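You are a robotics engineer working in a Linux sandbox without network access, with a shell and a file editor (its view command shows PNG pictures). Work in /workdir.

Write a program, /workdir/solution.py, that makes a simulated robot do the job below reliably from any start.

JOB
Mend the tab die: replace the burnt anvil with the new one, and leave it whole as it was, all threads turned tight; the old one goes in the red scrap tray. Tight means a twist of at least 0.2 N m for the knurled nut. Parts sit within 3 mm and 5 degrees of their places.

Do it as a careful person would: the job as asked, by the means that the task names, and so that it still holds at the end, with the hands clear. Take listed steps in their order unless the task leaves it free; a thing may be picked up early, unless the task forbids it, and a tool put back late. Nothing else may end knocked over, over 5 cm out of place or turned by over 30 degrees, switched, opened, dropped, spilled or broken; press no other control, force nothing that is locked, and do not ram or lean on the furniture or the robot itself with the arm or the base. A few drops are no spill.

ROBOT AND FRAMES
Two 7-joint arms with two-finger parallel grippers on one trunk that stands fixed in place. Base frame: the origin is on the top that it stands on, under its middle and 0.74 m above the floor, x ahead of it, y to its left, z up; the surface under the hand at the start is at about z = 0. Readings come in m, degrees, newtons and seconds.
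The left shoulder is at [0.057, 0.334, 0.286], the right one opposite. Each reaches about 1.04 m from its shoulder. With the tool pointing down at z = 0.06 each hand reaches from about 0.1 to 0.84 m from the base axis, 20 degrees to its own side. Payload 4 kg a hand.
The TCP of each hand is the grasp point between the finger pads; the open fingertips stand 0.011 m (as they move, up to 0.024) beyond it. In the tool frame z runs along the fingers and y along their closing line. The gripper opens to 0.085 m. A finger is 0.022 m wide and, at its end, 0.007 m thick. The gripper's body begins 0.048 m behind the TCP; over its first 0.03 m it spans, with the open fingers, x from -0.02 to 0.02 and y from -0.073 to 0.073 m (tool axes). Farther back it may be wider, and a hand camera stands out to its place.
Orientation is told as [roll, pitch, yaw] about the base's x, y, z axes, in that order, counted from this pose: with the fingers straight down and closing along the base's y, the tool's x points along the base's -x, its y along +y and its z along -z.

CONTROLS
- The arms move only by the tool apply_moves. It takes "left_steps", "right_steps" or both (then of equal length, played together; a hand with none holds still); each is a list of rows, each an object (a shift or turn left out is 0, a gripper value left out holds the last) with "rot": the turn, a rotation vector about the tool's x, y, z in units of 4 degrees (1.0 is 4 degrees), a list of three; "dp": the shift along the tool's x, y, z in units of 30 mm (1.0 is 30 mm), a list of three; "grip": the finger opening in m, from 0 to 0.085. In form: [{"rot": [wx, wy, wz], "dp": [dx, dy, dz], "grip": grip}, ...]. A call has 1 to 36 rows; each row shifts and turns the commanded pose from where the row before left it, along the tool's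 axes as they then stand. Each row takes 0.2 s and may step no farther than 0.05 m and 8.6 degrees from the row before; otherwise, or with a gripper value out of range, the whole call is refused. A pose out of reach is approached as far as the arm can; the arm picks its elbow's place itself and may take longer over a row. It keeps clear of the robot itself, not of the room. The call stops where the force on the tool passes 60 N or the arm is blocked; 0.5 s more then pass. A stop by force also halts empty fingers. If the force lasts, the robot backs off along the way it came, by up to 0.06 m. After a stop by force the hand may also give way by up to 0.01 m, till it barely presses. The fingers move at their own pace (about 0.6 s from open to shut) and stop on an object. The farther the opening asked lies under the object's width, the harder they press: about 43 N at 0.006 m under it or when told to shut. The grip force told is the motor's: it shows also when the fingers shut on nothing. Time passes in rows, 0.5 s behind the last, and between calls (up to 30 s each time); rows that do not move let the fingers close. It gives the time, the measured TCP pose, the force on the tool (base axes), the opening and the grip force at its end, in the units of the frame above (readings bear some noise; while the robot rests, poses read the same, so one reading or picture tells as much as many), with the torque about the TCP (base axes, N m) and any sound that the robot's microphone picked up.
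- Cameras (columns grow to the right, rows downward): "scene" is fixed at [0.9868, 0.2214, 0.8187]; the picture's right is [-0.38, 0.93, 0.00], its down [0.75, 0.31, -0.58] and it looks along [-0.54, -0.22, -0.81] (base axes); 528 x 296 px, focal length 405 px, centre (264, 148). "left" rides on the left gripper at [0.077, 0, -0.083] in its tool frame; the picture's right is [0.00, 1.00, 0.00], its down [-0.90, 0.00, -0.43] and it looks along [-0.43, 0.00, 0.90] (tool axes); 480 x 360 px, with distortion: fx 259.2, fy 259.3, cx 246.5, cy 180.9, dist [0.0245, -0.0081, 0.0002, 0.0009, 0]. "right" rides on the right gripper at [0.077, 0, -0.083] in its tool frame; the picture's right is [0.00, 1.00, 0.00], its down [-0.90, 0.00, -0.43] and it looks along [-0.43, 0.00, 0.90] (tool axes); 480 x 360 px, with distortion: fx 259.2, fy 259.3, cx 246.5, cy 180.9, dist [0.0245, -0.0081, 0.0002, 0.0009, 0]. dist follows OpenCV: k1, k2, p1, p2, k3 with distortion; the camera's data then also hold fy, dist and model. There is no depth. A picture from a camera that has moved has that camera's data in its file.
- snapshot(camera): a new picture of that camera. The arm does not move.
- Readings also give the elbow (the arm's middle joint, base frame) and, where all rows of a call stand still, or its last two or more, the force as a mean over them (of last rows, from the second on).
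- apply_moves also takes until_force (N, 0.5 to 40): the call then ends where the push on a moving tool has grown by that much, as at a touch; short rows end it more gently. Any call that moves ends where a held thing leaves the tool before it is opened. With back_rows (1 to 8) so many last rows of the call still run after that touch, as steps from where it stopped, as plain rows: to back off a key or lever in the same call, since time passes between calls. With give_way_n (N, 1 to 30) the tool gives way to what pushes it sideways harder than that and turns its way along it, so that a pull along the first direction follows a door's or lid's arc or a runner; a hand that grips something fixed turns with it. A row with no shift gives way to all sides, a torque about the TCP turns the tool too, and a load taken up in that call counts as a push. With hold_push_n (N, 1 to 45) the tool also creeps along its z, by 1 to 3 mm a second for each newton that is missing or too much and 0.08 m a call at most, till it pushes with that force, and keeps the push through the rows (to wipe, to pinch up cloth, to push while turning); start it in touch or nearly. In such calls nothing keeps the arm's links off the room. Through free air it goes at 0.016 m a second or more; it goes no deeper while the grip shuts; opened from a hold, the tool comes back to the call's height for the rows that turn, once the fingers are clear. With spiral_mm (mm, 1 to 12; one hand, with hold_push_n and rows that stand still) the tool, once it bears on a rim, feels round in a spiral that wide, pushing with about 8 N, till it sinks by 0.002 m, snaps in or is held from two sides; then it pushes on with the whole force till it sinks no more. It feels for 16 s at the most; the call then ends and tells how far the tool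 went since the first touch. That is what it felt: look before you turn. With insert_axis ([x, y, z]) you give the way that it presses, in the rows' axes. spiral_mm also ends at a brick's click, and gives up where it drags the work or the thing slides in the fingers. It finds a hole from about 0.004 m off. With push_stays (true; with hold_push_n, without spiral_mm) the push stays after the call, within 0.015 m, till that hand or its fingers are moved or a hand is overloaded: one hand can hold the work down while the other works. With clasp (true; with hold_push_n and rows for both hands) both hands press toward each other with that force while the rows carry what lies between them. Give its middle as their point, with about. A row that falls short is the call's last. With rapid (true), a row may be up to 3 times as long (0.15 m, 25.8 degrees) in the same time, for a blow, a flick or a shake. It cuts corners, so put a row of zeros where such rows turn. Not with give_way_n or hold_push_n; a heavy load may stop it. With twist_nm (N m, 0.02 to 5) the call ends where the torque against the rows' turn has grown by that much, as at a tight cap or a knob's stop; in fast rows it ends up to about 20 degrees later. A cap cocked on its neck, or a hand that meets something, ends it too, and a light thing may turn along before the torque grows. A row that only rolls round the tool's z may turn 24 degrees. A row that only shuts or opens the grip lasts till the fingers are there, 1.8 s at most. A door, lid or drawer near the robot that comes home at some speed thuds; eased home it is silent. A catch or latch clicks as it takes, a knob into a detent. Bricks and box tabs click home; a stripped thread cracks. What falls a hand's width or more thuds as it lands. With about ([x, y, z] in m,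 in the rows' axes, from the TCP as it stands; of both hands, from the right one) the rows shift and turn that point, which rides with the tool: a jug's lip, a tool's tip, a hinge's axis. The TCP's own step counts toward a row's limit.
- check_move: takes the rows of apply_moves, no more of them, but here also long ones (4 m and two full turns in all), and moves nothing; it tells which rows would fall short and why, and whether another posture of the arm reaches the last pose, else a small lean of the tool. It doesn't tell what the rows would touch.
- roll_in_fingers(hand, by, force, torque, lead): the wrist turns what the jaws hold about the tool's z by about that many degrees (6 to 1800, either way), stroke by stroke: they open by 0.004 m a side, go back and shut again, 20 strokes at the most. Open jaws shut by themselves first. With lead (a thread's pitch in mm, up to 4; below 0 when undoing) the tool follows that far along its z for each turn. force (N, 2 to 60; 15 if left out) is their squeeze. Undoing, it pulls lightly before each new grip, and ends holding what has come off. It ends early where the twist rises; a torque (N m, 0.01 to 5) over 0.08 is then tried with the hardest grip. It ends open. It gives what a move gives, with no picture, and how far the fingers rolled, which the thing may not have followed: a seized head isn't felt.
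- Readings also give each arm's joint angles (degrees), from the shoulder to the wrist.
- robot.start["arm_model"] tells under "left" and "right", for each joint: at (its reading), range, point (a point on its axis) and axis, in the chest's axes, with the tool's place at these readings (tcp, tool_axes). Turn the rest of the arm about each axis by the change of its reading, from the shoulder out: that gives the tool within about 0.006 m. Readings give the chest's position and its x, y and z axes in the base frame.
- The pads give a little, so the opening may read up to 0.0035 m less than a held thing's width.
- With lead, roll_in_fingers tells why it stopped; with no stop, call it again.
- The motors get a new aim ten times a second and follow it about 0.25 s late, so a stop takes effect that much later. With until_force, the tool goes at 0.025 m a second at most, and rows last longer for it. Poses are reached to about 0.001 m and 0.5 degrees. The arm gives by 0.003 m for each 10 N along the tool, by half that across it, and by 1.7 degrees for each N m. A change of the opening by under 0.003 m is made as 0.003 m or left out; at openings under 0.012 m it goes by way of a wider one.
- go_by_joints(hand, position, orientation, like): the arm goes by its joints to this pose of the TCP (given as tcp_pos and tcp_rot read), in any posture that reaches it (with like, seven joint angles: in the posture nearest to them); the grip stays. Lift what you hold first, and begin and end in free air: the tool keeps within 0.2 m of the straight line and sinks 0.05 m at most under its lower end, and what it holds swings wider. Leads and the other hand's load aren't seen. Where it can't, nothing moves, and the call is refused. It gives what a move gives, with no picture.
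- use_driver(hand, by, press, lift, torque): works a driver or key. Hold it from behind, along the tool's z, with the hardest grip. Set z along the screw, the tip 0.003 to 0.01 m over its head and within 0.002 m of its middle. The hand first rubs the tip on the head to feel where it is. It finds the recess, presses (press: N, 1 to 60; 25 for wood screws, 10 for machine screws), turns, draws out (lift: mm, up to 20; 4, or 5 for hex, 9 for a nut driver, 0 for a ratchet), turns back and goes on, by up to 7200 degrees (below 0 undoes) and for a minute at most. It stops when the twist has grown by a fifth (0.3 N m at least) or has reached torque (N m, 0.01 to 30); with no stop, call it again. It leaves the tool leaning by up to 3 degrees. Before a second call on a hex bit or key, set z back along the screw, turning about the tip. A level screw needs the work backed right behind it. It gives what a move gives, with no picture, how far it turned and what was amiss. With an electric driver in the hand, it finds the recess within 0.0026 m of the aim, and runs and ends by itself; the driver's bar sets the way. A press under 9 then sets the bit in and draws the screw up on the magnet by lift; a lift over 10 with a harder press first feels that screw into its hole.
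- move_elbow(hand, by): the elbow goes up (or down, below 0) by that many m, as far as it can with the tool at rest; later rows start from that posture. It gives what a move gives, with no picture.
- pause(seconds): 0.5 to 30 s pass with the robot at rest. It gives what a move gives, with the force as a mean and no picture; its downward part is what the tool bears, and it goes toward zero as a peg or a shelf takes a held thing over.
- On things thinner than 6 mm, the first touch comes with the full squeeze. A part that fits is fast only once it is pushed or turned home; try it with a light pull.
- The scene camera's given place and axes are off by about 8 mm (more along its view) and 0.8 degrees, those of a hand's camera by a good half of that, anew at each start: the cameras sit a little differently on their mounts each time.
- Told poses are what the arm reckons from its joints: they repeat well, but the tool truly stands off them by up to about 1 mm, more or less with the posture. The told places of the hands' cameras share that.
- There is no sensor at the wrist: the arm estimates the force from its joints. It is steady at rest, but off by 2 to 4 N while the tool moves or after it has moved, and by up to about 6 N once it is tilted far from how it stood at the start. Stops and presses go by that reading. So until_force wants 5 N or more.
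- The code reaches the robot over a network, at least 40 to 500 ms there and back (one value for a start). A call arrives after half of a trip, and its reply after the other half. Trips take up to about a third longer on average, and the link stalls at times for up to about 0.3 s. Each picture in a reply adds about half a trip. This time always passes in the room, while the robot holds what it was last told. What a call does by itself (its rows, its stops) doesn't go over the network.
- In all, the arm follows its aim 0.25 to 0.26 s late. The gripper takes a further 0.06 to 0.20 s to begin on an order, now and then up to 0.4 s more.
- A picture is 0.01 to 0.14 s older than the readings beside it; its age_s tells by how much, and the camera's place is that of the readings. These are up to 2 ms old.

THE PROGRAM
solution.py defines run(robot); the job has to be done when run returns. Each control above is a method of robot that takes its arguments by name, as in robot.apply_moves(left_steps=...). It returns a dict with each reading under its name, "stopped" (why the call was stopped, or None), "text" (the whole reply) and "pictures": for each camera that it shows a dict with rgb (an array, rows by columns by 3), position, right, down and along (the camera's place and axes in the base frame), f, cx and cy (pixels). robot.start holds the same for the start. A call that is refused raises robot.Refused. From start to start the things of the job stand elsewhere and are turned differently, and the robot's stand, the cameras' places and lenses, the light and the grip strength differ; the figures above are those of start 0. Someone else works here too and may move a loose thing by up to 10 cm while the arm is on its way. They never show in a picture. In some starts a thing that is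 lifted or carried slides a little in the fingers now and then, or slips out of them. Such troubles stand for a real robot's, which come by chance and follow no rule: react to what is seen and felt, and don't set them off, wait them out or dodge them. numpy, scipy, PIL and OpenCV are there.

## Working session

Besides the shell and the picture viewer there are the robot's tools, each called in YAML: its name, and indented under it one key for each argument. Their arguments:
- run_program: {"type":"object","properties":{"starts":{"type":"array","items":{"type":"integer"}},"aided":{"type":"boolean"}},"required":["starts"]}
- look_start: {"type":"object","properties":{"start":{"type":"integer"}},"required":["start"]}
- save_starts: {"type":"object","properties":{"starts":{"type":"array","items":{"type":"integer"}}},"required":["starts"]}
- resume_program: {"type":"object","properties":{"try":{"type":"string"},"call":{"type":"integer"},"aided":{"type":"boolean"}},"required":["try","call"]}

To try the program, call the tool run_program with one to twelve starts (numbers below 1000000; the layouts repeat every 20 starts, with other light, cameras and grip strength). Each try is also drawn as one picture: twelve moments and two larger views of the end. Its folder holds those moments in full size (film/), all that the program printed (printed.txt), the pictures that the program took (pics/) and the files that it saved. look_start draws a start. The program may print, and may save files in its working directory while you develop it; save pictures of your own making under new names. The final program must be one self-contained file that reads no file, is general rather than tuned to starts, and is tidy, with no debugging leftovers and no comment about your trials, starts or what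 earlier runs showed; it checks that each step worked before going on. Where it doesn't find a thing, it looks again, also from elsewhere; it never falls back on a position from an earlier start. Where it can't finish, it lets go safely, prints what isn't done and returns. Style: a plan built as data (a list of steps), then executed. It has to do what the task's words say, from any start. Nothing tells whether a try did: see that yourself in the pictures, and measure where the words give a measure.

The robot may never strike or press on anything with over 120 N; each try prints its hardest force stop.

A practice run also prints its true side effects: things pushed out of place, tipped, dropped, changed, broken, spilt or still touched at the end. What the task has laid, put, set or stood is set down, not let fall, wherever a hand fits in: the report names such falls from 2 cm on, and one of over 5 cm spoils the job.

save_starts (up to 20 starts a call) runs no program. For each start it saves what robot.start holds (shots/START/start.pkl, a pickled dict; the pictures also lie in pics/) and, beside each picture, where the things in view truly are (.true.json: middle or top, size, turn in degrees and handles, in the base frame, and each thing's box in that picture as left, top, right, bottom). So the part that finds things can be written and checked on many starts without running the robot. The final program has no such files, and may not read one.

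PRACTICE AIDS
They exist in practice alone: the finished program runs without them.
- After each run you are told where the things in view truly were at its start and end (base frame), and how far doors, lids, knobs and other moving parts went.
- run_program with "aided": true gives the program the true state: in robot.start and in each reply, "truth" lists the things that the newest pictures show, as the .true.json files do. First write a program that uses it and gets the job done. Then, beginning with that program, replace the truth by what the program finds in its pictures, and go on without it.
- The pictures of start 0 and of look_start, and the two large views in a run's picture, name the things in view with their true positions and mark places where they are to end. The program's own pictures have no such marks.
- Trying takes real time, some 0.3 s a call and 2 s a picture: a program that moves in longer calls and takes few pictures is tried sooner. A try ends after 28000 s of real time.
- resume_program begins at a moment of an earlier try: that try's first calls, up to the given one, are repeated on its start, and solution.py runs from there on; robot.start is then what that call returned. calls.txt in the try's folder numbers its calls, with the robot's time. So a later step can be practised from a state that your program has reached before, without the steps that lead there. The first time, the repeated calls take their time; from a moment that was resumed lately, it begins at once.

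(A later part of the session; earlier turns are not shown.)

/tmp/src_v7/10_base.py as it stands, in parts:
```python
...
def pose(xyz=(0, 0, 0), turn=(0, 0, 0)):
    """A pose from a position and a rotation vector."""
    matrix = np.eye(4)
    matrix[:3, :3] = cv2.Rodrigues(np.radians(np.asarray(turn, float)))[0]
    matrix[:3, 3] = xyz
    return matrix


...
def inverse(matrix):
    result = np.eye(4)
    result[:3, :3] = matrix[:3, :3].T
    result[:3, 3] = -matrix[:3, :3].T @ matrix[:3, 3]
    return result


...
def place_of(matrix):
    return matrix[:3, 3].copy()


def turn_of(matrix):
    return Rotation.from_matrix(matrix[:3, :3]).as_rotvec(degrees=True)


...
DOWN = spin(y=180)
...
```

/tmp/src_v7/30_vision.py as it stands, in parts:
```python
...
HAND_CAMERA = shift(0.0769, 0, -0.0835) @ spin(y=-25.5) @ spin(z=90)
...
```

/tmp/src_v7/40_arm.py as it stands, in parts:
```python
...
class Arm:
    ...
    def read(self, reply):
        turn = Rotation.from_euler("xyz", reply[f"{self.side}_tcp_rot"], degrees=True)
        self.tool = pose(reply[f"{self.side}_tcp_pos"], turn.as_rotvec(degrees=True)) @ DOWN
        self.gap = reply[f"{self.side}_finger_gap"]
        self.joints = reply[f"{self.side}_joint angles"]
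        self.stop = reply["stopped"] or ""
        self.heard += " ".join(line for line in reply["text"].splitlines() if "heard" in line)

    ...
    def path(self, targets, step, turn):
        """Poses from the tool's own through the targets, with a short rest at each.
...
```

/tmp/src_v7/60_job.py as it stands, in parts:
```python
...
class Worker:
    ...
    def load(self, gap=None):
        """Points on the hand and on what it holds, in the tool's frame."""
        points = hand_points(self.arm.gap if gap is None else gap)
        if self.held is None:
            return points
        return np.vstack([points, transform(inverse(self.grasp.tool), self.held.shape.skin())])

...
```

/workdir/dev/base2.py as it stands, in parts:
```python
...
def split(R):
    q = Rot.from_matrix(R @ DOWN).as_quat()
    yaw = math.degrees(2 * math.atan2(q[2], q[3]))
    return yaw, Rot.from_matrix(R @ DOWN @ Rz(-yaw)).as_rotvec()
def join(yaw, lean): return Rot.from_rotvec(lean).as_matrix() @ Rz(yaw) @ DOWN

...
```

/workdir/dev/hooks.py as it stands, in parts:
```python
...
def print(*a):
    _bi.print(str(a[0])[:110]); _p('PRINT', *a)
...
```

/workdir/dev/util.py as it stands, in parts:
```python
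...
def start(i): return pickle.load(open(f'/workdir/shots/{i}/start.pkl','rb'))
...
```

```bash
cd /workdir && cat src/40_arm.py src/50_bench.py src/55_grasps.py
```

```text
# ---------------------------------------------------------------------------
# The arm
# ---------------------------------------------------------------------------

WIDE = 0.085
UPPER_ARM, FOREARM, WRIST_TO_TCP = 0.421, 0.314, 0.310


def hand_pose(xyz, yaw, lean=(0, 0, 0)):
    """A tool that points down at this yaw and is then leant by a rotation vector."""
    return pose(xyz, lean) @ spin(z=yaw) @ DOWN


def lifted(where, height):
    return shift(z=height) @ where


def drawn_back(tool, height):
    """The tool raised by a height along the faces of its pads: straight up if the fingers close level."""
    way = UP - tool[2, 1] * tool[:3, 1]
    return shift(*way * height / way[2]) @ tool


def yaw_and_lean(tool):
    _, _, z, w = Rotation.from_matrix((tool @ DOWN)[:3, :3]).as_quat()
    yaw = math.degrees(2 * math.atan2(z, w))
    return yaw, turn_of(tool @ DOWN @ spin(z=-yaw))


class Arm:
    """Moves one hand; each move is planned from the pose that was last read."""

    def __init__(self, robot, side):
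        self.robot, self.side = robot, side
        self.sign = 1 if side == "left" else -1
        self.shoulder = np.add(robot.start["chest position"], robot.start["arm_model"][side]["point"][1])
        self.heard = ""
        self.read(robot.start)

    def read(self, reply):
        turn = Rotation.from_euler("xyz", reply[f"{self.side}_tcp_rot"], degrees=True)
        self.tool = pose(reply[f"{self.side}_tcp_pos"], turn.as_rotvec(degrees=True)) @ DOWN
        self.gap = reply[f"{self.side}_finger_gap"]
        self.joints = reply[f"{self.side}_joint angles"]
        self.stop = reply["stopped"] or ""
        self.heard += " ".join(line for line in reply["text"].splitlines() if "heard" in line)

    @property
    def twisted(self):
        """Whether the shoulder or the wrist has flipped over, which leaves the arm little range."""
        return self.joints[1] < -15 or abs(self.joints[4]) > 100 or self.joints[5] < 0

    def bearing(self, xyz):
        """The direction from the shoulder to a place."""
        return math.degrees(math.atan2(xyz[1] - self.shoulder[1], xyz[0] - self.shoulder[0]))

    def winding(self, tool):
        """How far the wrist is turned from its middle, where the camera is on the far side."""
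        return wrap(yaw_and_lean(tool)[0] - self.bearing(place_of(tool)) - 180)

    def pointing(self, xyz, winding=0.0, lean=0.0):
        """The tool at a place, with the wrist so wound, and pointing outward by `lean`."""
        bearing = self.bearing(xyz)
        return hand_pose(xyz, bearing + 180 + winding, transform(spin(z=bearing), [0, -lean, 0]))

    def reaches(self, tool):
        """A quick test of a pose against the arm's length and the wrist's range."""
        to_wrist = place_of(tool) - WRIST_TO_TCP * tool[:3, 2] - self.shoulder
        span = norm(to_wrist)
        if not 0.27 < span < 0.715 or not -160 < self.sign * self.winding(tool) < 140:
            return False
        along = to_wrist / span
        foot = (span ** 2 + UPPER_ARM ** 2 - FOREARM ** 2) / (2 * span)
        elbow = foot * along + math.sqrt(UPPER_ARM ** 2 - foot ** 2) * unit(UP - along[2] * along)
        bend = math.degrees(math.acos(np.clip(unit(to_wrist - elbow) @ tool[:3, 2], -1, 1)))
        return 12 < bend < 110

    def path(self, targets, step, turn):
        """Poses from the tool's own through the targets, with a short rest at each.

        The wrist turns the way that does not lead past its end.
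        """
        poses = [self.tool]
        yaw, lean = yaw_and_lean(self.tool)
        by_joint = self.bearing(place_of(self.tool)) + 180 - self.sign * self.joints[6]
        yaw = by_joint + wrap(yaw - by_joint)
        for target in targets:
            start, end = place_of(poses[-1]), place_of(target)
            new_yaw, new_lean = yaw_and_lean(target)
            change = wrap(new_yaw - yaw)
            if abs(change) > 15:
                change = self.bearing(end) + 180 + self.winding(target) - yaw
            angle = abs(change) + norm(new_lean - lean)
            count = max(1, math.ceil(norm(end - start) / step), math.ceil(angle / turn))
            for share in np.r_[1:count + 1, count, count] / count:
                poses.append(hand_pose(start + share * (end - start), yaw + share * change,
                                       lean + share * (new_lean - lean)))
            yaw, lean = yaw + change, new_lean
        return poses

    def rows(self, targets, step, turn):
        poses = self.path(targets, step, turn)
        changes = [inverse(a) @ b for a, b in zip(poses, poses[1:])]
        return [{"dp": (place_of(c) / 0.03).tolist(), "rot": (turn_of(c) / 4).tolist()} for c in changes]

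    def can_follow(self, targets):
        """Ask the robot whether it could go through the targets."""
        rows = [row for row in self.rows(targets, 0.15, 30) if norm(row["dp"] + row["rot"]) > 1e-6]
        try:
            return "fall short" not in self.robot.check_move(**{f"{self.side}_steps": rows[:36]})["text"]
        except self.robot.Refused:
            return False

    def play(self, rows, **options):
        for first in range(0, len(rows), 36):
            self.read(self.robot.apply_moves(**{f"{self.side}_steps": rows[first:first + 36]}, **options))
            if self.stop:
                break

    def move(self, *targets, step=0.04, grip=None, **options):
        """Go through the targets; True if the hand has arrived."""
        rows = self.rows(targets, step, 8.0)
        if grip is not None:
            rows[0]["grip"] = float(grip)
        self.play(rows, **options)
        distance, angle = apart(self.tool, targets[-1])
        if not self.stop and distance < 1.2 * MM and angle < 0.8:
            self.tool = targets[-1]
        return not self.stop and distance < 6 * MM and angle < 3

    def grip(self, gap):
        tool = self.tool
        self.play([{"grip": float(gap)}])
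        if not self.stop and apart(tool, self.tool)[0] < 1.2 * MM:
            self.tool = tool

    def feel_round(self):
        """Push lightly and feel round in a small spiral, until what is held sinks into its hole."""
        self.play([{"dp": [0, 0, 0]}] * 3, hold_push_n=10, spiral_mm=4)

    def press(self, force):
        self.play([{"dp": [0, 0, 0]}] * 12, hold_push_n=force)

    def roll(self, angle, **options):
        self.read(self.robot.roll_in_fingers(hand=self.side, by=angle, **options))

    def settle(self, reach=0.42, inward=0.05, height=0.44, yaw=170):
        """Lift the hand and bring it in front of its own shoulder, with the elbow up and the arm untwisted."""
        self.move(lifted(self.tool, height - self.tool[2, 3]))
        place = [self.shoulder[0] + reach, self.shoulder[1] - inward * self.sign, height]
        try:
            self.read(self.robot.go_by_joints(hand=self.side, position=place, orientation=[0, 0, yaw * self.sign],
                                              like=[10, 15, 0, 70, 0, 100, 170 - yaw]))
        except self.robot.Refused:
            print(f"The {self.side} hand stays where it is, lifted.")


# ---------------------------------------------------------------------------
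# The bench: what is known to be where, and where there is room
# ---------------------------------------------------------------------------

class Bench:
    """The poses of the things at rest, and a map of the table top that was seen bare."""

    CELL, CELLS = 2 * MM, 600

    def __init__(self, middle):
        self.places, self.doubtful = {}, set()
        self.corner = middle[:2] - self.CELL * self.CELLS / 2
        columns, rows = np.meshgrid(np.arange(self.CELLS), np.arange(self.CELLS))
        self.ground = np.c_[self.corner + self.CELL * np.c_[columns.ravel(), rows.ravel()], 0 * rows.ravel()]
        self.bare = np.zeros((self.CELLS, self.CELLS), np.uint8)

    def others(self, *parts):
        return [(part, where) for part, where in self.places.items() if part not in parts]

    def cells(self, points):
        return np.clip(np.round((points[:, :2] - self.corner) / self.CELL), 0, self.CELLS - 1).astype(np.int32)

    def lookup(self, grid, points):
        columns, rows = self.cells(points).T
        return grid[rows, columns]

    def note(self, view):
        """Mark what the view shows of the bare table; small blue patches are pictures or mirrors."""
        _, labels, stats, _ = cv2.connectedComponentsWithStats(view.colours["table"].astype(np.uint8))
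        areas = np.r_[0, stats[1:, 4]]
        table = (areas > max(0.25 * areas.max(), 5000))[labels].astype(np.uint8)
        pixels = view.project(self.ground).reshape(self.CELLS, self.CELLS, 2).astype(np.float32)
        self.bare |= cv2.remap(table, pixels, None, cv2.INTER_NEAREST)

    def put(self, part, where):
        """Record a thing; from now on its shape stands for it on the map."""
        self.places[part] = where
        self.doubtful.discard(part)
        self.bare |= self.footprints([(part, where)])

    def let_fall(self, part, where):
        """Record where a part should be that fell straight down from this pose."""
        self.suppose(part, lifted(where, -self.headroom(self.heights(part), transform(where, part.shape.skin()))))

    def suppose(self, part, where):
        """Record where a thing should be, until it has been looked at closely."""
        self.places[part] = where
        self.doubtful.add(part)

    def forget(self, place):
        """Something has changed here: the table counts as taken until it is seen bare again."""
        cv2.circle(self.bare, self.cells(place[None])[0].tolist(), int(0.05 / self.CELL), 0, -1)
        self.bare |= self.footprints(self.others())

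    def footprints(self, things):
        mask = np.zeros_like(self.bare)
        for part, where in things:
            for solid in part.shape.solids:
                cv2.fillConvexPoly(mask, cv2.convexHull(self.cells(transform(where, solid))), 1)
        return cv2.dilate(mask, disc(4))

    def unknown(self, radius):
        """The patches of at least this radius where the table was never seen bare."""
        inner = cv2.distanceTransform(1 - self.bare, cv2.DIST_L2, 3) * self.CELL > radius
        return cv2.distanceTransform(np.uint8(~inner), cv2.DIST_L2, 3) * self.CELL <= radius

    def outskirts(self):
        """How far each cell lies behind the first large unknown patch, as seen from the die."""
        middle, radius = (self.CELLS / 2,) * 2, int(0.71 * self.CELLS)
        rays = cv2.warpPolar(np.uint8(self.unknown(0.06)), (radius, 2000), middle, radius, cv2.WARP_FILL_OUTLIERS)
        depth = np.maximum.accumulate(rays, axis=1).cumsum(1).astype(np.float32) * self.CELL
        return cv2.warpPolar(depth, self.bare.shape, middle, radius, cv2.WARP_INVERSE_MAP | cv2.WARP_FILL_OUTLIERS)

    def hills(self):
        """Heights that stand for whatever may be where the table was never seen bare."""
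        depth = cv2.distanceTransform(np.uint8(self.unknown(self.CELL)), cv2.DIST_L2, 3) * self.CELL
        return cv2.dilate(np.minimum(2.5 * np.maximum(depth, self.outskirts()), 0.28), disc(2))

    def heights(self, *without):
        """The heights of the known things over the table."""
        heights = np.zeros(self.bare.shape, np.float32)
        for part, where in self.others(*without):
            for solid in part.shape.solids:
                corners, top = transform(where, solid), np.zeros_like(heights)
                cv2.fillConvexPoly(top, cv2.convexHull(self.cells(corners)), corners[:, 2].max())
                heights = np.maximum(heights, top)
        return heights

    def relief(self, *without):
        """The heights that the hand has to clear, with some room to spare round everything."""
        return np.maximum(cv2.dilate(self.heights(*without), disc(2)), self.hills())

    def headroom(self, relief, points):
        return (points[:, 2] - self.lookup(relief, points)).min()

    def open_along(self, way, points, margin):
        """Whether the points can come from afar against this direction, past all known things."""
        for part, where in self.others():
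            local, direction = transform(inverse(where), points), unit(way @ where[:3, :3])
            radius = np.linalg.norm(part.shape.corners, axis=1).max() + 0.01
            near = local[np.linalg.norm(np.cross(local, direction), axis=1) < radius]
            if part.shape.hides(near, near + direction, margin).any():
                return False
        return True

    def open_places(self, footprint, without):
        """Shifts that bring a footprint onto the bare table, the best first: short, and with room to spare."""
        room = cv2.distanceTransform((self.relief(without) <= 0).astype(np.uint8), cv2.DIST_L2, 3) * self.CELL
        ranked = []
        for offset in itertools.product(np.arange(-0.3, 0.31, 0.015), repeat=2):
            least = self.lookup(room, footprint[:, :2] + offset).min()
            if least > 0.012:
                ranked.append((norm(offset) - 4 * min(least, 0.035), offset))
        return [offset for _, offset in sorted(ranked)]


# ---------------------------------------------------------------------------
# Ways to hold a part
# ---------------------------------------------------------------------------

PITCHES = (0, 18, -18, 30, -30, 36, -36, 54, -54, 60, -60)


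@dataclasses.dataclass
class Grasp:
    tool: np.ndarray        # the tool's pose in the part's frame
    width: float
    slack: float = 0.016    # by how much the open fingers stand wider

    @property
    def opening(self):
        return self.width + self.slack


def handles(part):
    """The grasps with which a part goes into the die and out of it."""
    turns = range(0, 360, 15) if part is NUT else (180, 0)
    return [Grasp(part.handle(turn), part.width * MM) for turn in turns]


def closing_lines(part, where):
    """The ways in which the fingers may close on a part: along its axes, and along their level parts."""
    for axis in np.vstack([circle(16 if part is NUT else 4), UP, -UP]) @ where[:3, :3].T:
        if abs(axis[2]) < 0.85:
            yield unit(axis * [1, 1, 0])
        if 0.15 < abs(axis[2]) < 0.72:
            yield axis


def free_grasps(part, where):
    """Grasps of a part whichever way it lies, as (merit, grasp), in groups that turn the tool alike.

    The fingers close on two patches that face each other, where the part does not taper.
    """
    skin, middle = transform(where, part.shape.skin(1.5 * MM)), transform(where, part.shape.middle)
    skin = skin[::1 + len(skin) // 3000]
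    for line, pitch in itertools.product(closing_lines(part, where), PITCHES):
        frame = hand_pose(middle, math.degrees(math.atan2(-line[0], line[1])))
        frame = frame @ spin(x=-math.degrees(math.asin(line[2]))) @ spin(y=pitch)
        points, group = transform(inverse(frame), skin), []
        for across, depth in itertools.product(np.arange(-36, 37, 3) * MM, np.arange(-18, 13, 1.5) * MM):
            near = points[(np.abs(points[:, 0] - across) < 12.5 * MM) & (points[:, 2] < depth - MM)]
            held = near[np.abs(near[:, 0] - across) < 10 * MM]
            if len(held) < 8 or np.ptp(near[:, 1]) > np.ptp(held[:, 1]) + 1.5 * MM:
                continue
            low, high = held[:, 1].min(), held[:, 1].max()
            patches = held[held[:, 1] < low + MM], held[held[:, 1] > high - MM]
            contact = [patch.mean(0)[[0, 2]] for patch in patches]
            if not 0.007 < high - low < 0.066 or norm(contact[0] - contact[1]) > 0.45 * (high - low):
                continue
            bite = min(min(np.ptp(patch[:, [0, 2]], axis=0).min() for patch in patches), 0.008)
            merit = bite / 0.008 - abs(pitch) / 200 - norm(np.mean(contact, 0)) / 0.05 - abs(across) / 0.1
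            tool = frame @ shift(across, (low + high) / 2, depth - tip_length(high - low))
            if min(depth - z for _, z in contact) > 2.5 * MM:
                group.append((merit, Grasp(inverse(where) @ tool, high - low)))
        yield sorted(group, key=lambda item: -item[0])


def stance_for(part, grasp):
    """The best stance in which a part so held can be put on the table, and how much is then left to do."""
    fingers = transform(grasp.tool, np.vstack([finger_shape(round(gap / MM)).corners
                                               for gap in (grasp.width, grasp.opening)]))
    tipping = spin(x=part.tipping), spin(x=-part.tipping)
    ranks = (UPRIGHT, 0), (tipping, 0.9), (ON_END, 1.5), (ON_SIDE, 2), (UPSIDE_DOWN, 3)
    for stance, rest in ((stance, rest) for stances, rest in ranks for stance in stances):
        up = stance[2, :3]
        if -grasp.tool[:3, 2] @ up > 0.45 and (fingers @ up).min() > (part.shape.corners @ up).min() + 1.5 * MM:
            return stance, rest
    return None, None
```

```bash
cd /workdir && sed -n 1,330p src/60_job.py
```

```text
# ---------------------------------------------------------------------------
# Moving about over the bench, and looking
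# ---------------------------------------------------------------------------

class Worker:
    def __init__(self, robot):
        self.robot = robot
        self.arm = self.bench = self.die = self.mount = self.table_tint = None
        self.held = self.grasp = self.first_grasp = None
        self.views, self.seats, self.out_of_reach = [], {}, []
        self.used_places = collections.defaultdict(list)

    def held_pose(self, tool=None):
        return (self.arm.tool if tool is None else tool) @ inverse(self.grasp.tool)

    def load(self, gap=None):
        """Points on the hand and on what it holds, in the tool's frame."""
        points = hand_points(self.arm.gap if gap is None else gap)
        if self.held is None:
            return points
        return np.vstack([points, transform(inverse(self.grasp.tool), self.held.shape.skin())])

    def check_hold(self):
        if self.held and ("left the tool" in self.arm.stop or self.arm.gap < self.grasp.width - 4.5 * MM):
            part, where, self.held = self.held, self.held_pose(), None
            if norm((where - self.seats[part])[:2, 3]) < 0.004:
                self.bench.suppose(part, lifted(where, (self.seats[part] - where)[2, 3]))
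            else:
                self.bench.let_fall(part, where)
            raise Trouble(f"the {part.name} slipped out of the fingers")

    def move(self, *targets, **options):
        arrived = self.arm.move(*targets, **options)
        self.check_hold()
        return arrived

    def rise(self, height):
        return self.move(lifted(self.arm.tool, height), step=0.008)

    def hover(self, target, gap=None, margin=0.02):
        """Go over everything to the target, or as near above it as leaves the margin.

        A held part is taken round tall things, so that it is never higher than need be.
        """
        arm, relief = self.arm, self.bench.relief()
        points = np.vstack([self.load(), self.load(gap)])

        def needed(tool):
            return tool[2, 3] - self.bench.headroom(relief, transform(tool, points))

        def level(way):
            return max(map(needed, arm.path(way, 0.008, 5))) + max(margin, 0.012)

        def cost(way):
            return level(way) + 0.1 * sum(norm((b - a)[:2, 3]) for a, b in zip([arm.tool] + way, way))

        end = lifted(target, max(0, needed(target) + margin - target[2, 3]))
        detours = [shift(*0.1 * side) @ tool for tool in (arm.tool, end) for side in circle(12) if self.held]
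        way = min([[end]] + [[tool, end] for tool in detours if self.can_reach(tool)], key=cost)
        height = level(way)
        route = [lifted(tool, max(0, height - tool[2, 3])) for tool in [arm.tool] + way
                 if tool[2, 3] < height - MM or any(tool is detour for detour in detours)] + [end]
        if not self.move(*route, step=0.025 if self.held else 0.04, grip=gap):
            if arm.stop:
                raise Trouble(f"the hand did not get there ({arm.stop})")
            if not arm.twisted:
                self.out_of_reach.append(target)
            raise OutOfReach("the hand did not get there")

    def feel_down(self, target, beyond, force):
        """Go down to the target and on by `beyond`, until a touch. Gives the height left over it."""
        self.move(drawn_back(target, self.arm.tool[2, 3] - target[2, 3]), step=0.01)
        self.move(drawn_back(target, -beyond), step=0.002, until_force=force)
        return self.arm.tool[2, 3] - target[2, 3]

    def can_reach(self, tool):
        return (self.arm.reaches(tool) and self.arm.reaches(lifted(tool, 0.04))
                and not any(same_pose(BASE, tool, other, 0.03, 8) for other in self.out_of_reach))

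    def fits(self, tool, gap, hills, margin=0.003):
        """Whether the open hand can come down to this pose."""
        points = transform(tool, hand_points(gap))
        return (self.can_reach(tool) and points[:, 2].min() > MM and self.bench.headroom(hills, points) > 0
                and self.bench.open_along(place_of(drawn_back(tool, 1) - tool), points[points[:, 2] < 0.16], margin))

    def look(self):
        picture = self.robot.snapshot(camera=self.arm.side)["pictures"][self.arm.side]
        view = View(picture, self.arm.gap, self.mount, self.table_tint)
        if apart(view.tool, self.arm.tool)[0] < 3 * MM:
            self.arm.tool = view.tool
        if self.mount is not None:
            self.bench.note(view)
        self.views = self.views[-7:] + [view]
        return view

    def viewpoint(self, xyz, winding, offset):
        """The tool at an offset from a place that it points at; it leans if the place is far or near."""
        for lean, unwind in itertools.product((0, 10, -10, 20, 30, 40), (1, 0.7)):
            tool = self.arm.pointing(xyz, winding * unwind, lean) @ shift(*offset)
            if self.can_reach(tool):
                return tool
        raise OutOfReach("a place is out of the hand camera's reach")

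    def look_at(self, xyz, winding=0.0, distance=0.12):
        if self.arm.twisted and self.held is None:
            self.arm.settle()
        self.hover(self.viewpoint(xyz, winding, (0.1 * distance - 0.012, 0, -distance)), None if self.held else WIDE)
        return self.look()

    def in_view(self, view, *without):
        """The things that can hide or be mistaken for others in a view."""
        held = [(self.held, self.held_pose(view.tool))] if self.held and self.held not in without else []
        return self.bench.others(*without) + held


# ---------------------------------------------------------------------------
# Finding things
# ---------------------------------------------------------------------------

SURVEY = [(0, (0.05, 0.0, -0.26)), (-110, (0.03, -0.07, -0.22)), (-55, (0.0, 0.05, -0.17)),
          (0, (0.01, -0.07, -0.19)), (55, (0.0, -0.05, -0.17)), (110, (0.03, 0.07, -0.22))]


class Finder(Worker):
    def survey(self):
        """Find the die, bring the hand on its nut's side over it, and measure it from all sides."""
        pictures = self.robot.start["pictures"] if self.arm is None else {}
        score, die = 0, None
        for camera in ("scene", "left", "right"):
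            picture = pictures.get(camera) or self.robot.snapshot(camera=camera)["pictures"][camera]
            score, die = max((score, die), spot_die(View(picture)), key=lambda found: found[0])
            if score > 0.55:
                break
        if self.arm is None:
            arms = [Arm(self.robot, side) for side in ("left", "right")]
            if score > 0.35:
                arms.sort(key=lambda arm: norm(arm.shoulder - transform(die, [0, 0.1, 0])))
            self.arm, spare = arms
            spare.settle(0.26, 0, 0.47, 60)
            self.arm.settle()
        die = self.sweep_for_die(die if score > 0.35 else None)
        views = [self.look() for winding, offset in SURVEY
                 if self.move(self.viewpoint(place_of(die), winding, offset))]
        if len(views) < 4:
            raise Trouble("the die cannot be seen from enough sides")
        self.die, mount, support = calibrate(views, die)
        if support < 0.5:
            raise Trouble("the pictures do not agree on where the die is")
        self.views, self.mount, self.table_tint = views, mount, views[0].table_tint
        self.bench = Bench(place_of(self.die))
        for view in views:
            self.bench.note(view)
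        self.seats = dict(whole_die(self.die))
        for part, where in self.seats.items():
            self.bench.put(part, where)
        self.assign_pockets(0)

    def sweep_for_die(self, rough):
        """The die's pose from the hand camera, high over its rough place or else over the whole bench."""
        places = [] if rough is None else [place_of(rough)]
        places += [self.arm.shoulder * [1, 1, 0] + transform(spin(z=-self.arm.sign * bearing), [0.48, 0, 0])
                   for bearing in (0, 30, -30)]
        for place in places:
            if self.move(self.viewpoint(place, 0, (0.04, 0, -0.30)), grip=WIDE):
                score, die = spot_die(self.look())
                if score > 0.45:
                    return die
        raise Trouble("the die is nowhere to be seen")

    def assign_pockets(self, burnt):
        self.seats[BURNT] = self.seats[NEW] = self.die @ shift(*np.multiply(POCKETS[burnt], MM))
        self.seats[SOUND] = self.die @ shift(*np.multiply(POCKETS[1 - burnt], MM))
        for part in (BURNT, SOUND):
            self.bench.put(part, self.seats[part])

    def tell_anvils_apart(self):
        """The burnt anvil is the one with the dark top."""
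        top = np.array(list(itertools.product((-2, 0, 2), (-3, 0, 3), [27.5])))
        for winding in (0, 60, -60):
            view = self.look_at(transform(self.die, [0, 0, 0.05]), winding, 0.1)
            pixels = [view.project(transform(self.die, (top + pocket) * MM)).round().astype(int) for pocket in POCKETS]
            light = [np.median(view.light[v, u]) for u, v in map(np.transpose, pixels)]
            if min(light) < 0.6 * max(light):
                return self.assign_pockets(int(np.argmin(light)))
        raise Trouble("neither anvil looks burnt")

    def find(self, part):
        """Measure where a part is now. If it is not where it was, look about for it."""
        tried = []
        for guess in self.leads(part):
            if len(tried) < 10 and not any(norm((guess - other)[:2]) < 0.02 for other in tried):
                tried.append(guess)
                where = None
                with contextlib.suppress(OutOfReach):
                    where = self.inspect(part, guess)
                if where is not None:
                    self.bench.put(part, where)
                    return where
        raise Trouble(f"the {part.name} is nowhere to be seen")

    def leads(self, part):
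        """Places worth a close look: the last known, then those seen in ever more pictures."""
        middle = place_of(self.die)
        last = self.bench.places.get(part)
        if last is not None:
            yield transform(last, part.shape.middle)
        yield from self.glimpses(part, self.views if last is None else self.views[-3:])
        places = [middle if last is None else place_of(last) * [1, 1, 0], middle]
        places += [transform(self.die, 0.17 * side) for side in circle(6)]
        for place, winding in zip(places, itertools.cycle((0, 90, -90))):
            with contextlib.suppress(OutOfReach):
                self.look_at(place, winding, 0.25)
                yield from self.glimpses(part, self.views[-1:])

    def glimpses(self, part, views):
        """Places within the die's surroundings where the views show something like the part."""
        outskirts = self.bench.outskirts()

        def possible(xy):
            return norm(xy - self.die[:2, 3]) < 0.38 and self.bench.lookup(outskirts, xy[None])[0] < 0.02

        found = [item for view in views for item in sightings(view, part, self.in_view(view, part), possible)[:12]]
        return [transform(where, part.shape.middle) for score, where in sorted(found, key=lambda item: -item[0])
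                if score > 0.25]

    def inspect(self, part, guess):
        """Look closely at a place; gives the part's pose if it is there, whichever way it lies."""
        last = self.bench.places.get(part)
        winding = 0 if last is None or part is NUT else self.arm.winding(last @ part.handle(180))
        winding = winding if abs(winding) < 90 else wrap(winding + 180)
        distance = 0.16 if part is TRAY else 0.12
        views = [self.look_at(guess, winding, distance)]
        others = self.in_view(views[0], part)
        if last is not None and part not in self.bench.doubtful:
            score, where = judge(views, part, last, others, "xyZ")
            if score > 0.6 and same_pose(part, where, last, 2 * MM, 4):
                return where
        if part is not TRAY:
            views += [self.look_at(guess, 0.4 * winding + turn, distance) for turn in (-75, 75)]
        likely = [where for where in (last, self.seats.get(part)) if where is not None]
        return locate(views, part, others, guess, likely)

    def confirm(self, part):
        """Make sure from where the hand is that a part has not been moved; gives its pose as seen."""
        view, where = self.look(), self.bench.places[part]
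        score, seen = judge([view], part, where, self.in_view(view, part), "xyZ", (3, 1.5))
        if score < 0.4 or not same_pose(part, seen, where, 3 * MM, 8):
            self.bench.suppose(part, where)
            raise Trouble(f"the {part.name} is no longer where it was")
        return seen

    def check_grasp(self):
        """Measure how far the held part has slid along the fingers."""
        view, found = self.look(), []
        for slide in np.arange(-3, 13, 3) * MM:
            score, where = judge([view], self.held, self.held_pose(view.tool @ shift(z=slide)),
                                 self.bench.others(), "z", (3, 1.5), view.tool)
            found.append((score - 6 * apart(where, self.held_pose(view.tool))[0], where))
        score, where = max(found, key=lambda item: item[0])
        if score > 0.3:
            self.grasp = dataclasses.replace(self.grasp, tool=inverse(where) @ view.tool)
        return view

    def in_seat(self, part, distance=0.002, angle=4):
        return same_pose(part, self.bench.places[part], self.seats[part], distance, angle)

    def stands_on_table(self, part):
        where = self.bench.places[part]
        return tilt_of(where) < 2 and where[2, 3] < 0.003


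# ---------------------------------------------------------------------------
# Taking things and setting them down
# ---------------------------------------------------------------------------

class Handler(Finder):
    def come_over(self, part, grasp):
        """Bring the open fingers round a part, after a last look at it from just above."""
        where = self.bench.places[part]
        tool = where @ grasp.tool
        top = transform(where, part.shape.corners)[:, 2].max()
        tips = transform(tool, hand_points(grasp.opening))[:, 2].min()
        self.hover(drawn_back(tool, top - tips + 0.008), grasp.opening, margin=0.004)
        seen = self.confirm(part)
        if part is NUT:
            seen = shift(*(place_of(seen) - place_of(where))) @ where
        self.bench.suppose(part, seen)
        if self.feel_down(seen @ grasp.tool, 0, 10) > 2 * MM:
            self.bench.forget(place_of(seen))
            raise Trouble(f"the fingers met something beside the {part.name}")
        return seen

    def take(self, part, grasp):
        where = self.come_over(part, grasp)
        self.arm.grip(0)
        if abs(self.arm.gap - grasp.width) > 3.5 * MM:
            raise Trouble(f"the fingers did not shut on the {part.name}")
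        self.lift(part, dataclasses.replace(grasp, tool=inverse(where) @ self.arm.tool))

    def lift(self, part, grasp):
        where = self.bench.places.pop(part)
        self.held, self.grasp, self.first_grasp = part, grasp, grasp
        if not self.rise(0.03 if part is BAR else 0.02):
            self.held = None
            self.bench.suppose(part, where)
            raise Trouble(f"the {part.name} does not come free")

    def release(self, where):
        part, self.held = self.held, None
        self.arm.grip(self.grasp.opening)
        self.bench.put(part, where)
        self.move(drawn_back(self.arm.tool, 0.035), step=0.008)

    def seat_for(self, part, grasp, winding):
        """Of a part's equal seats in the die, the one at which the wrist is wound nearest to this."""
        seats = [self.seats[part] @ spin(z=turn) for turn in range(0, 360, part.repeat)]
        return min(seats, key=lambda seat: abs(self.arm.winding(seat @ grasp.tool) - winding))

    def best_handle(self, part):
        """A handle that the hand can take now and bring to the part's seat, or None."""
        where, hills = self.bench.places[part], self.bench.hills()
        standing = self.stands_on_table(part)
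        grasps = [grasp for grasp in handles(part)
                  if self.can_reach(self.seat_for(part, grasp, 0) @ grasp.tool) and self.can_reach(where @ grasp.tool)
                  and (self.in_seat(part, 0.008) or standing and self.fits(where @ grasp.tool, grasp.opening, hills))]
        return min(grasps, key=lambda grasp: abs(self.arm.winding(where @ grasp.tool)), default=None)

    def fetch(self, part):
```

```bash
cd /workdir && sed -n 330,600p src/60_job.py; cat src/70_plan.py; cat dev/hooks.py; cat dev/ed.py
```

```text
    def fetch(self, part):
        """Take a part that was just found by a handle, after shifting it or standing it up if that is needed."""
        for _ in range(6):
            grasp = self.best_handle(part)
            if grasp is not None:
                return self.take(part, grasp)
            self.rearrange(part)
            self.find(part)
        raise Trouble(f"the {part.name} cannot be brought into a good position")

    def rearrange(self, part):
        """Take a part as it lies and put it on the open table, as nearly upright as the hand can."""
        where = self.bench.places[part]
        groups = [group for group in free_grasps(part, where) if group and self.can_reach(where @ group[0][1].tool)]
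        for slack, margin in ((0.016, 0.003), (0.008, 0.0012), (0.005, 0.0)):
            choices = [choice for group in groups for choice in self.usable(part, group, slack, margin)]
            for _, grasp in sorted(choices, key=lambda item: -item[0])[:12]:
                goals = (goal for goal in self.table_places(part, grasp)
                         if not any(same_pose(part, goal, other, 0.03, 20) for other in self.used_places[part]))
                for goal in itertools.islice(goals, 3):
                    pick, down = where @ grasp.tool, goal @ grasp.tool
                    if self.arm.can_follow([lifted(pick, 0.05), pick, lifted(pick, 0.1), lifted(down, 0.1), down]):
                        self.take(part, grasp)
                        self.used_places[part].append(goal)
                        return self.set_down(goal)
        raise Trouble(f"the hand finds no way to the {part.name}")

    def usable(self, part, group, slack, margin):
        """Of a group of grasps, the best that has room for each stance it leads to, as (merit, grasp)."""
        where, hills, best = self.bench.places[part], self.bench.hills(), {}
        for merit, grasp in group:
            grasp = dataclasses.replace(grasp, slack=slack)
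            _, rest = stance_for(part, grasp)
            if rest not in (None, *best) and self.fits(where @ grasp.tool, grasp.opening, hills, margin):
                best[rest] = merit - 0.7 * rest, grasp
        return best.values()

    def table_places(self, part, grasp):
        """Poses on the free table for a part so held, the handiest first: it is best turned as in the die.

        Where the part ends upright, there is room to take it by a handle as well.
        """
        (stance, _), hills, middle = stance_for(part, grasp), self.bench.hills(), place_of(self.die)
        options = []
        for yaw in range(0, 360, 45) if stance is not None else ():
            down, upright = (resting(part, self.die @ spin(z=yaw) @ turn, middle) for turn in (stance, spin()))
            holds = [(down @ grasp.tool, grasp.opening)]
            if stance[2, 2] > 0.6:
                holds.append(min(((upright @ handle.tool, handle.opening) for handle in handles(part)),
                                 key=lambda hold: abs(self.arm.winding(hold[0]))))
            options.append((abs(self.arm.winding(holds[0][0])) + 90 * bool(yaw % part.repeat), down, holds))
        for _, down, holds in sorted(options, key=lambda option: option[0]):
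            hands = np.vstack([transform(tool, hand_points(gap)) for tool, gap in holds])
            footprint = np.vstack([transform(down, part.shape.skin(0.01)), hands[hands[:, 2] < 0.03][::10]])
            moves = [shift(*offset) for offset in self.bench.open_places(footprint, part)
                     if 0.33 < norm((middle - self.arm.shoulder)[:2] + offset) < 0.68]
            yield from itertools.islice((move @ down for move in moves[:300] if self.can_be_righted(move @ down)
                                         and all(self.fits(move @ tool, gap, hills) for tool, gap in holds)), 1)

    def can_be_righted(self, where):
        """Whether a part so posed ends upright, or the hand can lean over its top to stand it up.

        Of the two leans, at taking and at setting down, the larger must have the camera on its upper side.
        """
        top = where[:3, 2]
        yaw, axis = math.degrees(math.atan2(top[1], top[0])), np.cross(UP, top)
        return top[2] > 0.6 or any(self.can_reach(hand_pose(place_of(where), yaw + turn, lean * axis))
                                   for turn, lean in ((180, 36), (0, 60)))

    def park(self):
        goals = (goal for grasp in (self.grasp, self.first_grasp) for goal in self.table_places(self.held, grasp))
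        goal = next(goals, None)
        if goal is None:
            raise Trouble(f"there is no room for the {self.held.name}")
        self.set_down(goal)

    def set_down(self, goal):
        """Set the held part down at the goal, if the pictures show the bare table there."""
        outline = transform(goal, self.held.shape.skin()) * [1, 1, 0]
        ground = np.vstack([outline + 0.008 * side for side in circle(4)])

        def ground_is_bare():
            view = self.check_grasp()
            bare = view.share("table", ground, view.cover(view.fingers + [(self.held, self.held_pose(view.tool))], 6))
            return bare is None or bare > 0.7

        self.hover(drawn_back(goal @ self.grasp.tool, 0.025))
        if ground_is_bare():
            left = self.feel_down(goal @ self.grasp.tool, 0.012, 8)
            if left < 2.5 * MM or left < 0.015 and ground_is_bare():
                return self.release(goal)
        self.bench.forget(place_of(goal))
        raise Trouble(f"the place for the {self.held.name} is no longer free")

    def lower_into_seat(self, part, winding=0, proud=0.0):
        """Lower the held part into its seat, or until it stands `proud` of it; gives the seat."""
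        self.hover(self.seat_for(part, self.grasp, winding) @ self.grasp.tool)
        self.check_grasp()
        seat = self.seat_for(part, self.grasp, winding)
        left = self.feel_down(seat @ self.grasp.tool, 0.004, 10)
        if left > proud + 2 * MM or part is NUT:
            self.arm.feel_round()
            self.check_hold()
            self.check_grasp()
            if self.held_pose()[2, 3] - seat[2, 3] > proud + 2.5 * MM:
                self.park()
                self.bench.suppose(part, self.bench.places[part])
                raise Trouble(f"the {part.name} does not go into its seat")
        return seat

    def check_seat(self, part):
        self.bench.suppose(part, self.seats[part])
        self.find(part)
        if not self.in_seat(part):
            raise Trouble(f"the {part.name} does not sit in its place")
        self.bench.put(part, self.seats[part])


# ---------------------------------------------------------------------------
# The steps of the job. Each starts from whatever a failed attempt has left.
# ---------------------------------------------------------------------------

NUT_PITCH, NUT_STROKE, NUT_TORQUE = 1.0, 230, 0.45
NUT_TRAVEL, BAR_SNAP = 0.0065, 0.005


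class Job(Handler):
    def take_off(self, part):
        """Lift a part off the die and stand it on the table."""
        for _ in range(6):
            if self.held is not None:
                self.park()
            self.find(part)
            if self.stands_on_table(part):
                return
            if part is NUT and self.in_seat(NUT, 0.012, 8):
                self.undo_nut()
            elif self.best_handle(part):
                self.take(part, self.best_handle(part))
            else:
                self.rearrange(part)
        raise Trouble(f"the {part.name} does not come to stand on the table")

    def turn_nut(self, angle, end, **options):
        """Turn the nut, a stroke of the wrist at a time, until the robot tells of this end."""
        lowest = self.seats[NUT] @ NUT.handle(0)
        for _ in range(16):
            height = np.clip(self.arm.tool[2, 3] - lowest[2, 3], 0, NUT_TRAVEL + MM)
            self.move(self.arm.pointing(place_of(lowest) + height * UP, angle / 2))
            self.arm.roll(angle, lead=math.copysign(NUT_PITCH, angle), **options)
            if end in self.arm.stop:
                return
            if self.arm.gap < NUT.width * MM:
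                raise Trouble("the nut is not between the fingers")
        raise Trouble("the nut turns without end")

    def undo_nut(self):
        where = self.bench.places[NUT]
        tool = self.arm.pointing(place_of(where @ NUT.handle(0)))
        self.come_over(NUT, Grasp(inverse(where) @ tool, NUT.width * MM))
        self.turn_nut(-NUT_STROKE, "come off", force=30)
        self.lift(NUT, handles(NUT)[0])

    def scrap(self, part):
        """Put a part down in the tray."""
        if self.held is None:
            if self.tray_is_filled():
                self.bench.places.pop(part, None)
                return
            self.find(part)
            self.fetch(part)
        goal = self.tray_place(part)
        self.hover(lifted(goal @ self.grasp.tool, 0.035))
        self.confirm(TRAY)
        if self.feel_down(goal @ self.grasp.tool, 0.008, 8) > 0.014:
            raise Trouble(f"the {part.name} met something on its way down")
        self.confirm(TRAY)
        self.release(goal)
        if not self.tray_is_filled():
            raise Trouble(f"the {part.name} is not to be seen in the tray")

    def tray_place(self, part):
        """A place on the tray's floor that the hand reaches with as little lean as may be."""
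        tray, hills = self.find(TRAY), self.bench.hills()
        inward = unit((self.arm.shoulder - place_of(tray)) * [1, 1, 0])
        for lean, nearer, winding in itertools.product(range(0, 50, 6), (0, 0.01, 0.02), (0, 35, -35, 70, -70)):
            xy = place_of(tray) + nearer * inward
            goal = resting(part, self.held_pose(self.arm.pointing(xy, winding, lean)), xy, 4 * MM)
            if self.fits(goal @ self.grasp.tool, self.grasp.opening, hills, 0.005):
                return goal
        raise Trouble("the tray is out of reach")

    def tray_is_filled(self):
        """Whether something dark lies in the tray."""
        tray, view = self.find(TRAY), self.views[-1]
        inside = view.cover([(TRAY_INSIDE, tray)]) & ~view.cover(view.fingers, 4)
        return (inside & view.colours["dark"]).sum() > 0.12 * view.area([(BURNT, tray)])

    def refit(self, part):
        """Put a part into its seat in the die."""
        if self.held is None:
            self.find(part)
            if self.in_seat(part):
                return
            self.fetch(part)
        self.release(self.lower_into_seat(part))
        self.check_seat(part)

    def screw_on(self, part):
        """Start the nut on its stud and turn it tight; one left half on is first undone again."""
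        if self.held is None:
            self.find(part)
            if self.in_seat(part, 0.012, 8):
                self.undo_nut()
            else:
                self.fetch(part)
        self.lower_into_seat(part, NUT_STROKE / 2, proud=NUT_TRAVEL)
        self.held = None
        self.bench.suppose(part, self.seats[part])
        self.turn_nut(NUT_STROKE, "torque asked", force=20, torque=NUT_TORQUE)
        self.rise(0.035)
        self.check_seat(part)

    def snap_on(self, part):
        """Set the bar on the pillars, press it until it snaps, and ease off before letting go."""
        if self.held is None:
            self.find(part)
            self.fetch(part)
        self.arm.heard = ""
        seat = self.lower_into_seat(part, proud=BAR_SNAP)
        self.move(lifted(seat @ self.grasp.tool, -0.016), step=0.002, until_force=40)
        if "snap" not in self.arm.heard:
            self.arm.press(45)
        self.arm.press(6)
        self.release(seat)
        if "snap" not in self.arm.heard:
            raise Trouble(f"the {part.name} did not snap home")
        self.check_seat(part)

    def stand_clear(self):
        """Draw the hand well back, and see from there that the die is whole."""
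        view = self.look_at(place_of(self.die), 0, 0.25)
        if fit([view], whole_die(self.die), "xy", (3, 1.5))[1] < 0.4:
            raise Trouble("the die does not look whole")

    def recover(self):
        """Get the hand into free air, with what it holds."""
        if self.bench is not None:
            if self.held is None:
                self.arm.grip(min(self.arm.gap + 0.012, WIDE))
            self.rise(0.03)
            if self.held is not None and self.arm.twisted:
                self.arm.settle()

    def let_go(self):
        """Put down what the hand still holds, on a free place or else just where it is."""
        if self.held is not None:
            try:
                self.park()
            except (Trouble, self.robot.Refused):
                if self.held is not None:
                    self.arm.move(lifted(self.arm.tool, -self.arm.tool[2, 3]), step=0.004, until_force=8)
                    self.release(self.held_pose())
        if self.bench is not None:
            self.rise(0.1)


# ---------------------------------------------------------------------------
# The plan
# ---------------------------------------------------------------------------

PLAN = [
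    ("find the die", Job.survey),
    ("find the new anvil", Job.find, NEW),
    ("find the scrap tray", Job.find, TRAY),
    ("take off the stop bar", Job.take_off, BAR),
    ("take off the upper shoe", Job.take_off, SHOE),
    ("undo the knurled nut", Job.take_off, NUT),
    ("take off the keeper plate", Job.take_off, KEEPER),
    ("tell the burnt anvil from the sound one", Job.tell_anvils_apart),
    ("put the burnt anvil in the scrap tray", Job.scrap, BURNT),
    ("set the new anvil in its pocket", Job.refit, NEW),
    ("see that the sound anvil is still in its pocket", Job.refit, SOUND),
    ("put back the keeper plate", Job.refit, KEEPER),
    ("turn the knurled nut tight", Job.screw_on, NUT),
    ("put back the upper shoe", Job.refit, SHOE),
    ("press the stop bar home", Job.snap_on, BAR),
    ("see that the burnt anvil is still in the tray", Job.scrap, BURNT),
    ("take the hand clear", Job.stand_clear),
]
ATTEMPTS = 7


def attempt(job, title, action, *arguments):
    """Carry out one step, again after trouble of any kind; True once it has worked."""
    for count in range(ATTEMPTS):
        try:
            if count:
                job.recover()
            action(job, *arguments)
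            return True
        except Exception as trouble:
            print(f"{title}: {trouble}")
    return False


def run(robot):
    job = Job(robot)
    for index, step in enumerate(PLAN):
        if not attempt(job, *step):
            attempt(job, "let go", Job.let_go)
            print("Not done: " + "; ".join(title for title, *_ in PLAN[index:]) + ".")
            return
    print("The die is mended.")


# ---- development hooks (not part of the final program) ----
import pickle as _pk, time as _tm, traceback as _tb, builtins as _bi
_out = open('out.txt', 'w'); _LOG = []; _J = {}
np.set_printoptions(suppress=True, precision=1, linewidth=200)
def _p(*a):
    _out.write(' '.join(map(str, a)) + '\n'); _out.flush()
def print(*a):
    _bi.print(str(a[0])[:110]); _p('PRINT', *a)
_NAMES = {'upper shoe': 'upper die shoe', 'sound anvil': 'anvil'}
def _terr(part, where):
    for t in _J.get('truth') or []:
        if t['name'] == _NAMES.get(part.name, part.name) and 'centre' in t:
            c = transform(where, (part.shape.corners.min(0) + part.shape.corners.max(0)) / 2)
            return f"err {(c - t['centre']) * 1000} yaw {wrap(2 * (yaw_of(where) - t['yaw'])) / 2:.1f} tilt {tilt_of(where):.1f}/{t['tilt']}"
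    return ''
class _Robot:
    def __init__(s, r): s.r = r; s.start = r.start; s.Refused = r.Refused; s.n = 0
    def __getattr__(s, name):
        def call(**kw):
            r = getattr(s.r, name)(**kw); s.n += 1
            job = _J.get('job'); side = job.arm.side if job and job.arm else 'left'
            if name == 'snapshot':
                _J['truth'] = r.get('truth')
                _LOG.append(dict(tag=_J.get('tag'), pic=list(r['pictures'].values())[0], truth=r.get('truth'), gap=job.arm.gap if job.arm else None,
                                 held=job.held and (job.held.name, job.grasp.tool, job.grasp.width), places={p.name: w for p, w in job.bench.places.items()} if job.bench else {}, mount=job.mount, tint=job.table_tint))
                _p(f'  #{s.n} picture {len(_LOG) - 1}')
            elif name == 'check_move': _p(f'  #{s.n} check', r['text'][:150])
            else:
                opts = {k: v for k, v in kw.items() if 'steps' not in k and k != 'hand'}
                ex = [l for l in r['text'].split('\n') if any(w in l for w in ('heard', 'reach', 'rolled', 'spiral', 'sank', 'felt', 'touch'))]
                _p(f'  #{s.n} {name[:5]}', opts or '', np.array(r[side + '_tcp_pos']) * 1000, np.array(r[side + '_tcp_rot']), 'F', np.array(r[side + '_wrist_force']), 'gap', r[side + '_finger_gap'], 'J', *[round(r[side + '_joint angles'][j]) for j in (1, 4, 5, 6)], (r['stopped'] or '')[:90], *ex, *([r['text'][:700].replace('\n', ' | ')] if 'spiral_mm' in kw else []))
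            return r
        return call
_judge = judge
def judge(views, part, where, others, axes, *a, **k):
    s, w = _judge(views, part, where, others, axes, *a, **k)
    if axes != 'z' and (s > 0.5 or len(views) == 1): _p(f'    judge {part.name} {axes} n={len(views)} {s:.2f} moved {apart(w, where)[0] * 1000:.1f} {apart(w, where)[1]:.1f}', _terr(part, w))
    return s, w
_cg = Job.check_grasp
def _check_grasp(self):
    g = self.grasp; v = _cg(self); d = inverse(self.grasp.tool) @ g.tool
    _p('    GRASP', self.held.name, 'slide', place_of(d) * 1000, turn_of(d), _terr(self.held, v.tool @ inverse(self.grasp.tool)))
    return v
Job.check_grasp = _check_grasp
_fd = Job.feel_down
def _feel(self, *a):
    r = _fd(self, *a); _p(f'    FEEL left {r * 1000:.1f}'); return r
Job.feel_down = _feel
_att = attempt
def attempt(job, title, *a):
    _J['job'] = job; _J['tag'] = title; _p('STEP', title, f'cpu {_tm.process_time():.0f}')
    def act(*b):
        try: return a[0](*b)
        except (Trouble, job.robot.Refused): raise
        except Exception as e: _p(_tb.format_exc()); _bi.print('CRASH', repr(e)[:150]); raise
    return _att(job, title, act, *a[1:])
_run = run
def run(robot):
    try: _run(_Robot(robot))
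    except Exception as e: _p(_tb.format_exc()); _bi.print('CRASH', repr(e)[:150])
    finally:
        job = _J['job']; _pk.dump(_LOG, open('log.pkl', 'wb'))
        if job.bench: cv2.imwrite('relief.png', np.clip(np.sqrt(job.bench.relief()) * 480, 0, 255).astype(np.uint8)[::-1])
def edit(p,*pairs):
    p='/workdir/'+p; s=open(p).read()
    for a,b in pairs:
        if isinstance(a,tuple):
            i=s.index(a[0]); j=s.index(a[1],i); s=s[:i]+b+s[j:]
        else:
            assert a in s, a
            s=s.replace(a,b)
    open(p,'w').write(s)
```

```bash
cd /workdir && ls shots | tr '\n' ' '; ls runs | tail -8; cat > /tmp/m.py <<'E'
import pickle,sys,glob,numpy as np
sys.path.insert(0,'/workdir')
src=''.join(open(f).read() for f in sorted(glob.glob('/workdir/src/*.py')))
exec(src)
np.set_printoptions(suppress=True,precision=2,linewidth=200)
for f in sorted(glob.glob('/workdir/shots/*/start.pkl'))[:24]:
    s=pickle.load(open(f,'rb'))
    out=[]
    for side in ('left','right'):
        p=s['pictures'][side]
        axes=np.stack([p[k] for k in ('right','down','along')],1)
        told=pose(p['position'],Rotation.from_matrix(axes).as_rotvec(degrees=True))
        tool=pose(s[side+'_tcp_pos'],Rotation.from_euler('xyz',s[side+'_tcp_rot'],degrees=True).as_rotvec(degrees=True))@DOWN
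        d=inverse(tool)@told@inverse(HAND_CAMERA)
        out+=[side,place_of(d)*1000,turn_of(d)]
    print(f.split('/')[-2],*out)
E
python /tmp/m.py
```

```text
0 1 10 11 12 13 14 15 16 17 18 19 2 3 4 5 6 7 8 9 035_start2009
035_start2011
035_start2013
035_start2016
036_start2016
037_start2002
038_start2104
038_start2116
0 left [-0.04 -0.08  0.25] [0.05 0.04 0.01] right [0.99 1.1  0.98] [ 0.03  0.06 -0.04]
1 left [-0.72  0.18 -0.11] [0.   0.02 0.01] right [ 2.02 -0.21  0.92] [ 0.02  0.01 -0.01]
10 left [ 0.49  0.25 -0.02] [ 0.06  0.06 -0.03] right [-0.72 -1.25  0.97] [0.02 0.05 0.01]
11 left [ 0.07 -0.36  0.07] [ 0.01 -0.02 -0.04] right [-1.4   1.24  1.07] [ 0.03  0.   -0.06]
12 left [-0.31  0.37 -0.21] [-0.02 -0.01 -0.03] right [ 2.12 -0.29  1.12] [-0.02  0.01 -0.1 ]
13 left [ 0.33 -0.42 -0.08] [ 0.1  -0.01 -0.05] right [-1.94 -0.31  1.07] [ 0.16 -0.02 -0.07]
14 left [-0.32  0.27 -0.22] [ 0.04  0.06 -0.02] right [ 2.11 -0.21  1.31] [-0.01  0.11  0.01]
15 left [-0.07  0.34  0.04] [-0.05 -0.05  0.02] right [ 0.33 -1.21  0.86] [-0.   -0.05 -0.01]
16 left [-0.43  0.13  0.08] [ 0.1  -0.02  0.04] right [1.64 0.58 0.94] [ 0.1  -0.04 -0.02]
17 left [ 0.17 -0.36  0.16] [-0.    0.04 -0.1 ] right [-0.96  1.13  0.73] [-0.02  0.1  -0.07]
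18 left [-0.02 -0.53 -0.11] [-0.03  0.02 -0.03] right [-0.23  1.62  0.67] [ 0.06 -0.02 -0.12]
19 left [-0.01  0.56 -0.2 ] [-0.13 -0.08  0.02] right [ 1.58 -0.6   1.09] [-0.13 -0.08  0.03]
2 left [-0.26 -0.07 -0.04] [ 0.06 -0.01 -0.11] right [0.8 1.3 1. ] [ 0.01  0.   -0.11]
3 left [-0.03  0.71 -0.04] [0.01 0.02 0.06] right [ 1.71 -1.52  1.1 ] [0.03 0.08 0.06]
4 left [-0.03  0.31  0.09] [-0.04  0.04  0.04] right [ 1.99 -0.84  0.99] [-0.05  0.07 -0.02]
5 left [-0.15  0.04  0.13] [0.06 0.07 0.05] right [ 1.84 -0.37  1.13] [-0.02  0.03 -0.01]
6 left [ 0.01  0.23 -0.09] [0.04 0.01 0.01] right [ 0.78 -1.68  0.88] [ 0.01  0.01 -0.  ]
7 left [-0.37 -0.    0.24] [-0.01 -0.02 -0.02] right [ 1.46 -0.47  0.86] [ 0.08 -0.03 -0.03]
8 left [-0.36  0.06 -0.15] [ 0.05 -0.11  0.  ] right [ 1.31 -0.03  0.73] [ 0.02 -0.1  -0.1 ]
9 left [0.52 0.26 0.02] [-0.05  0.01  0.09] right [-1.12 -1.18  0.58] [-0.04 -0.01  0.06]
```

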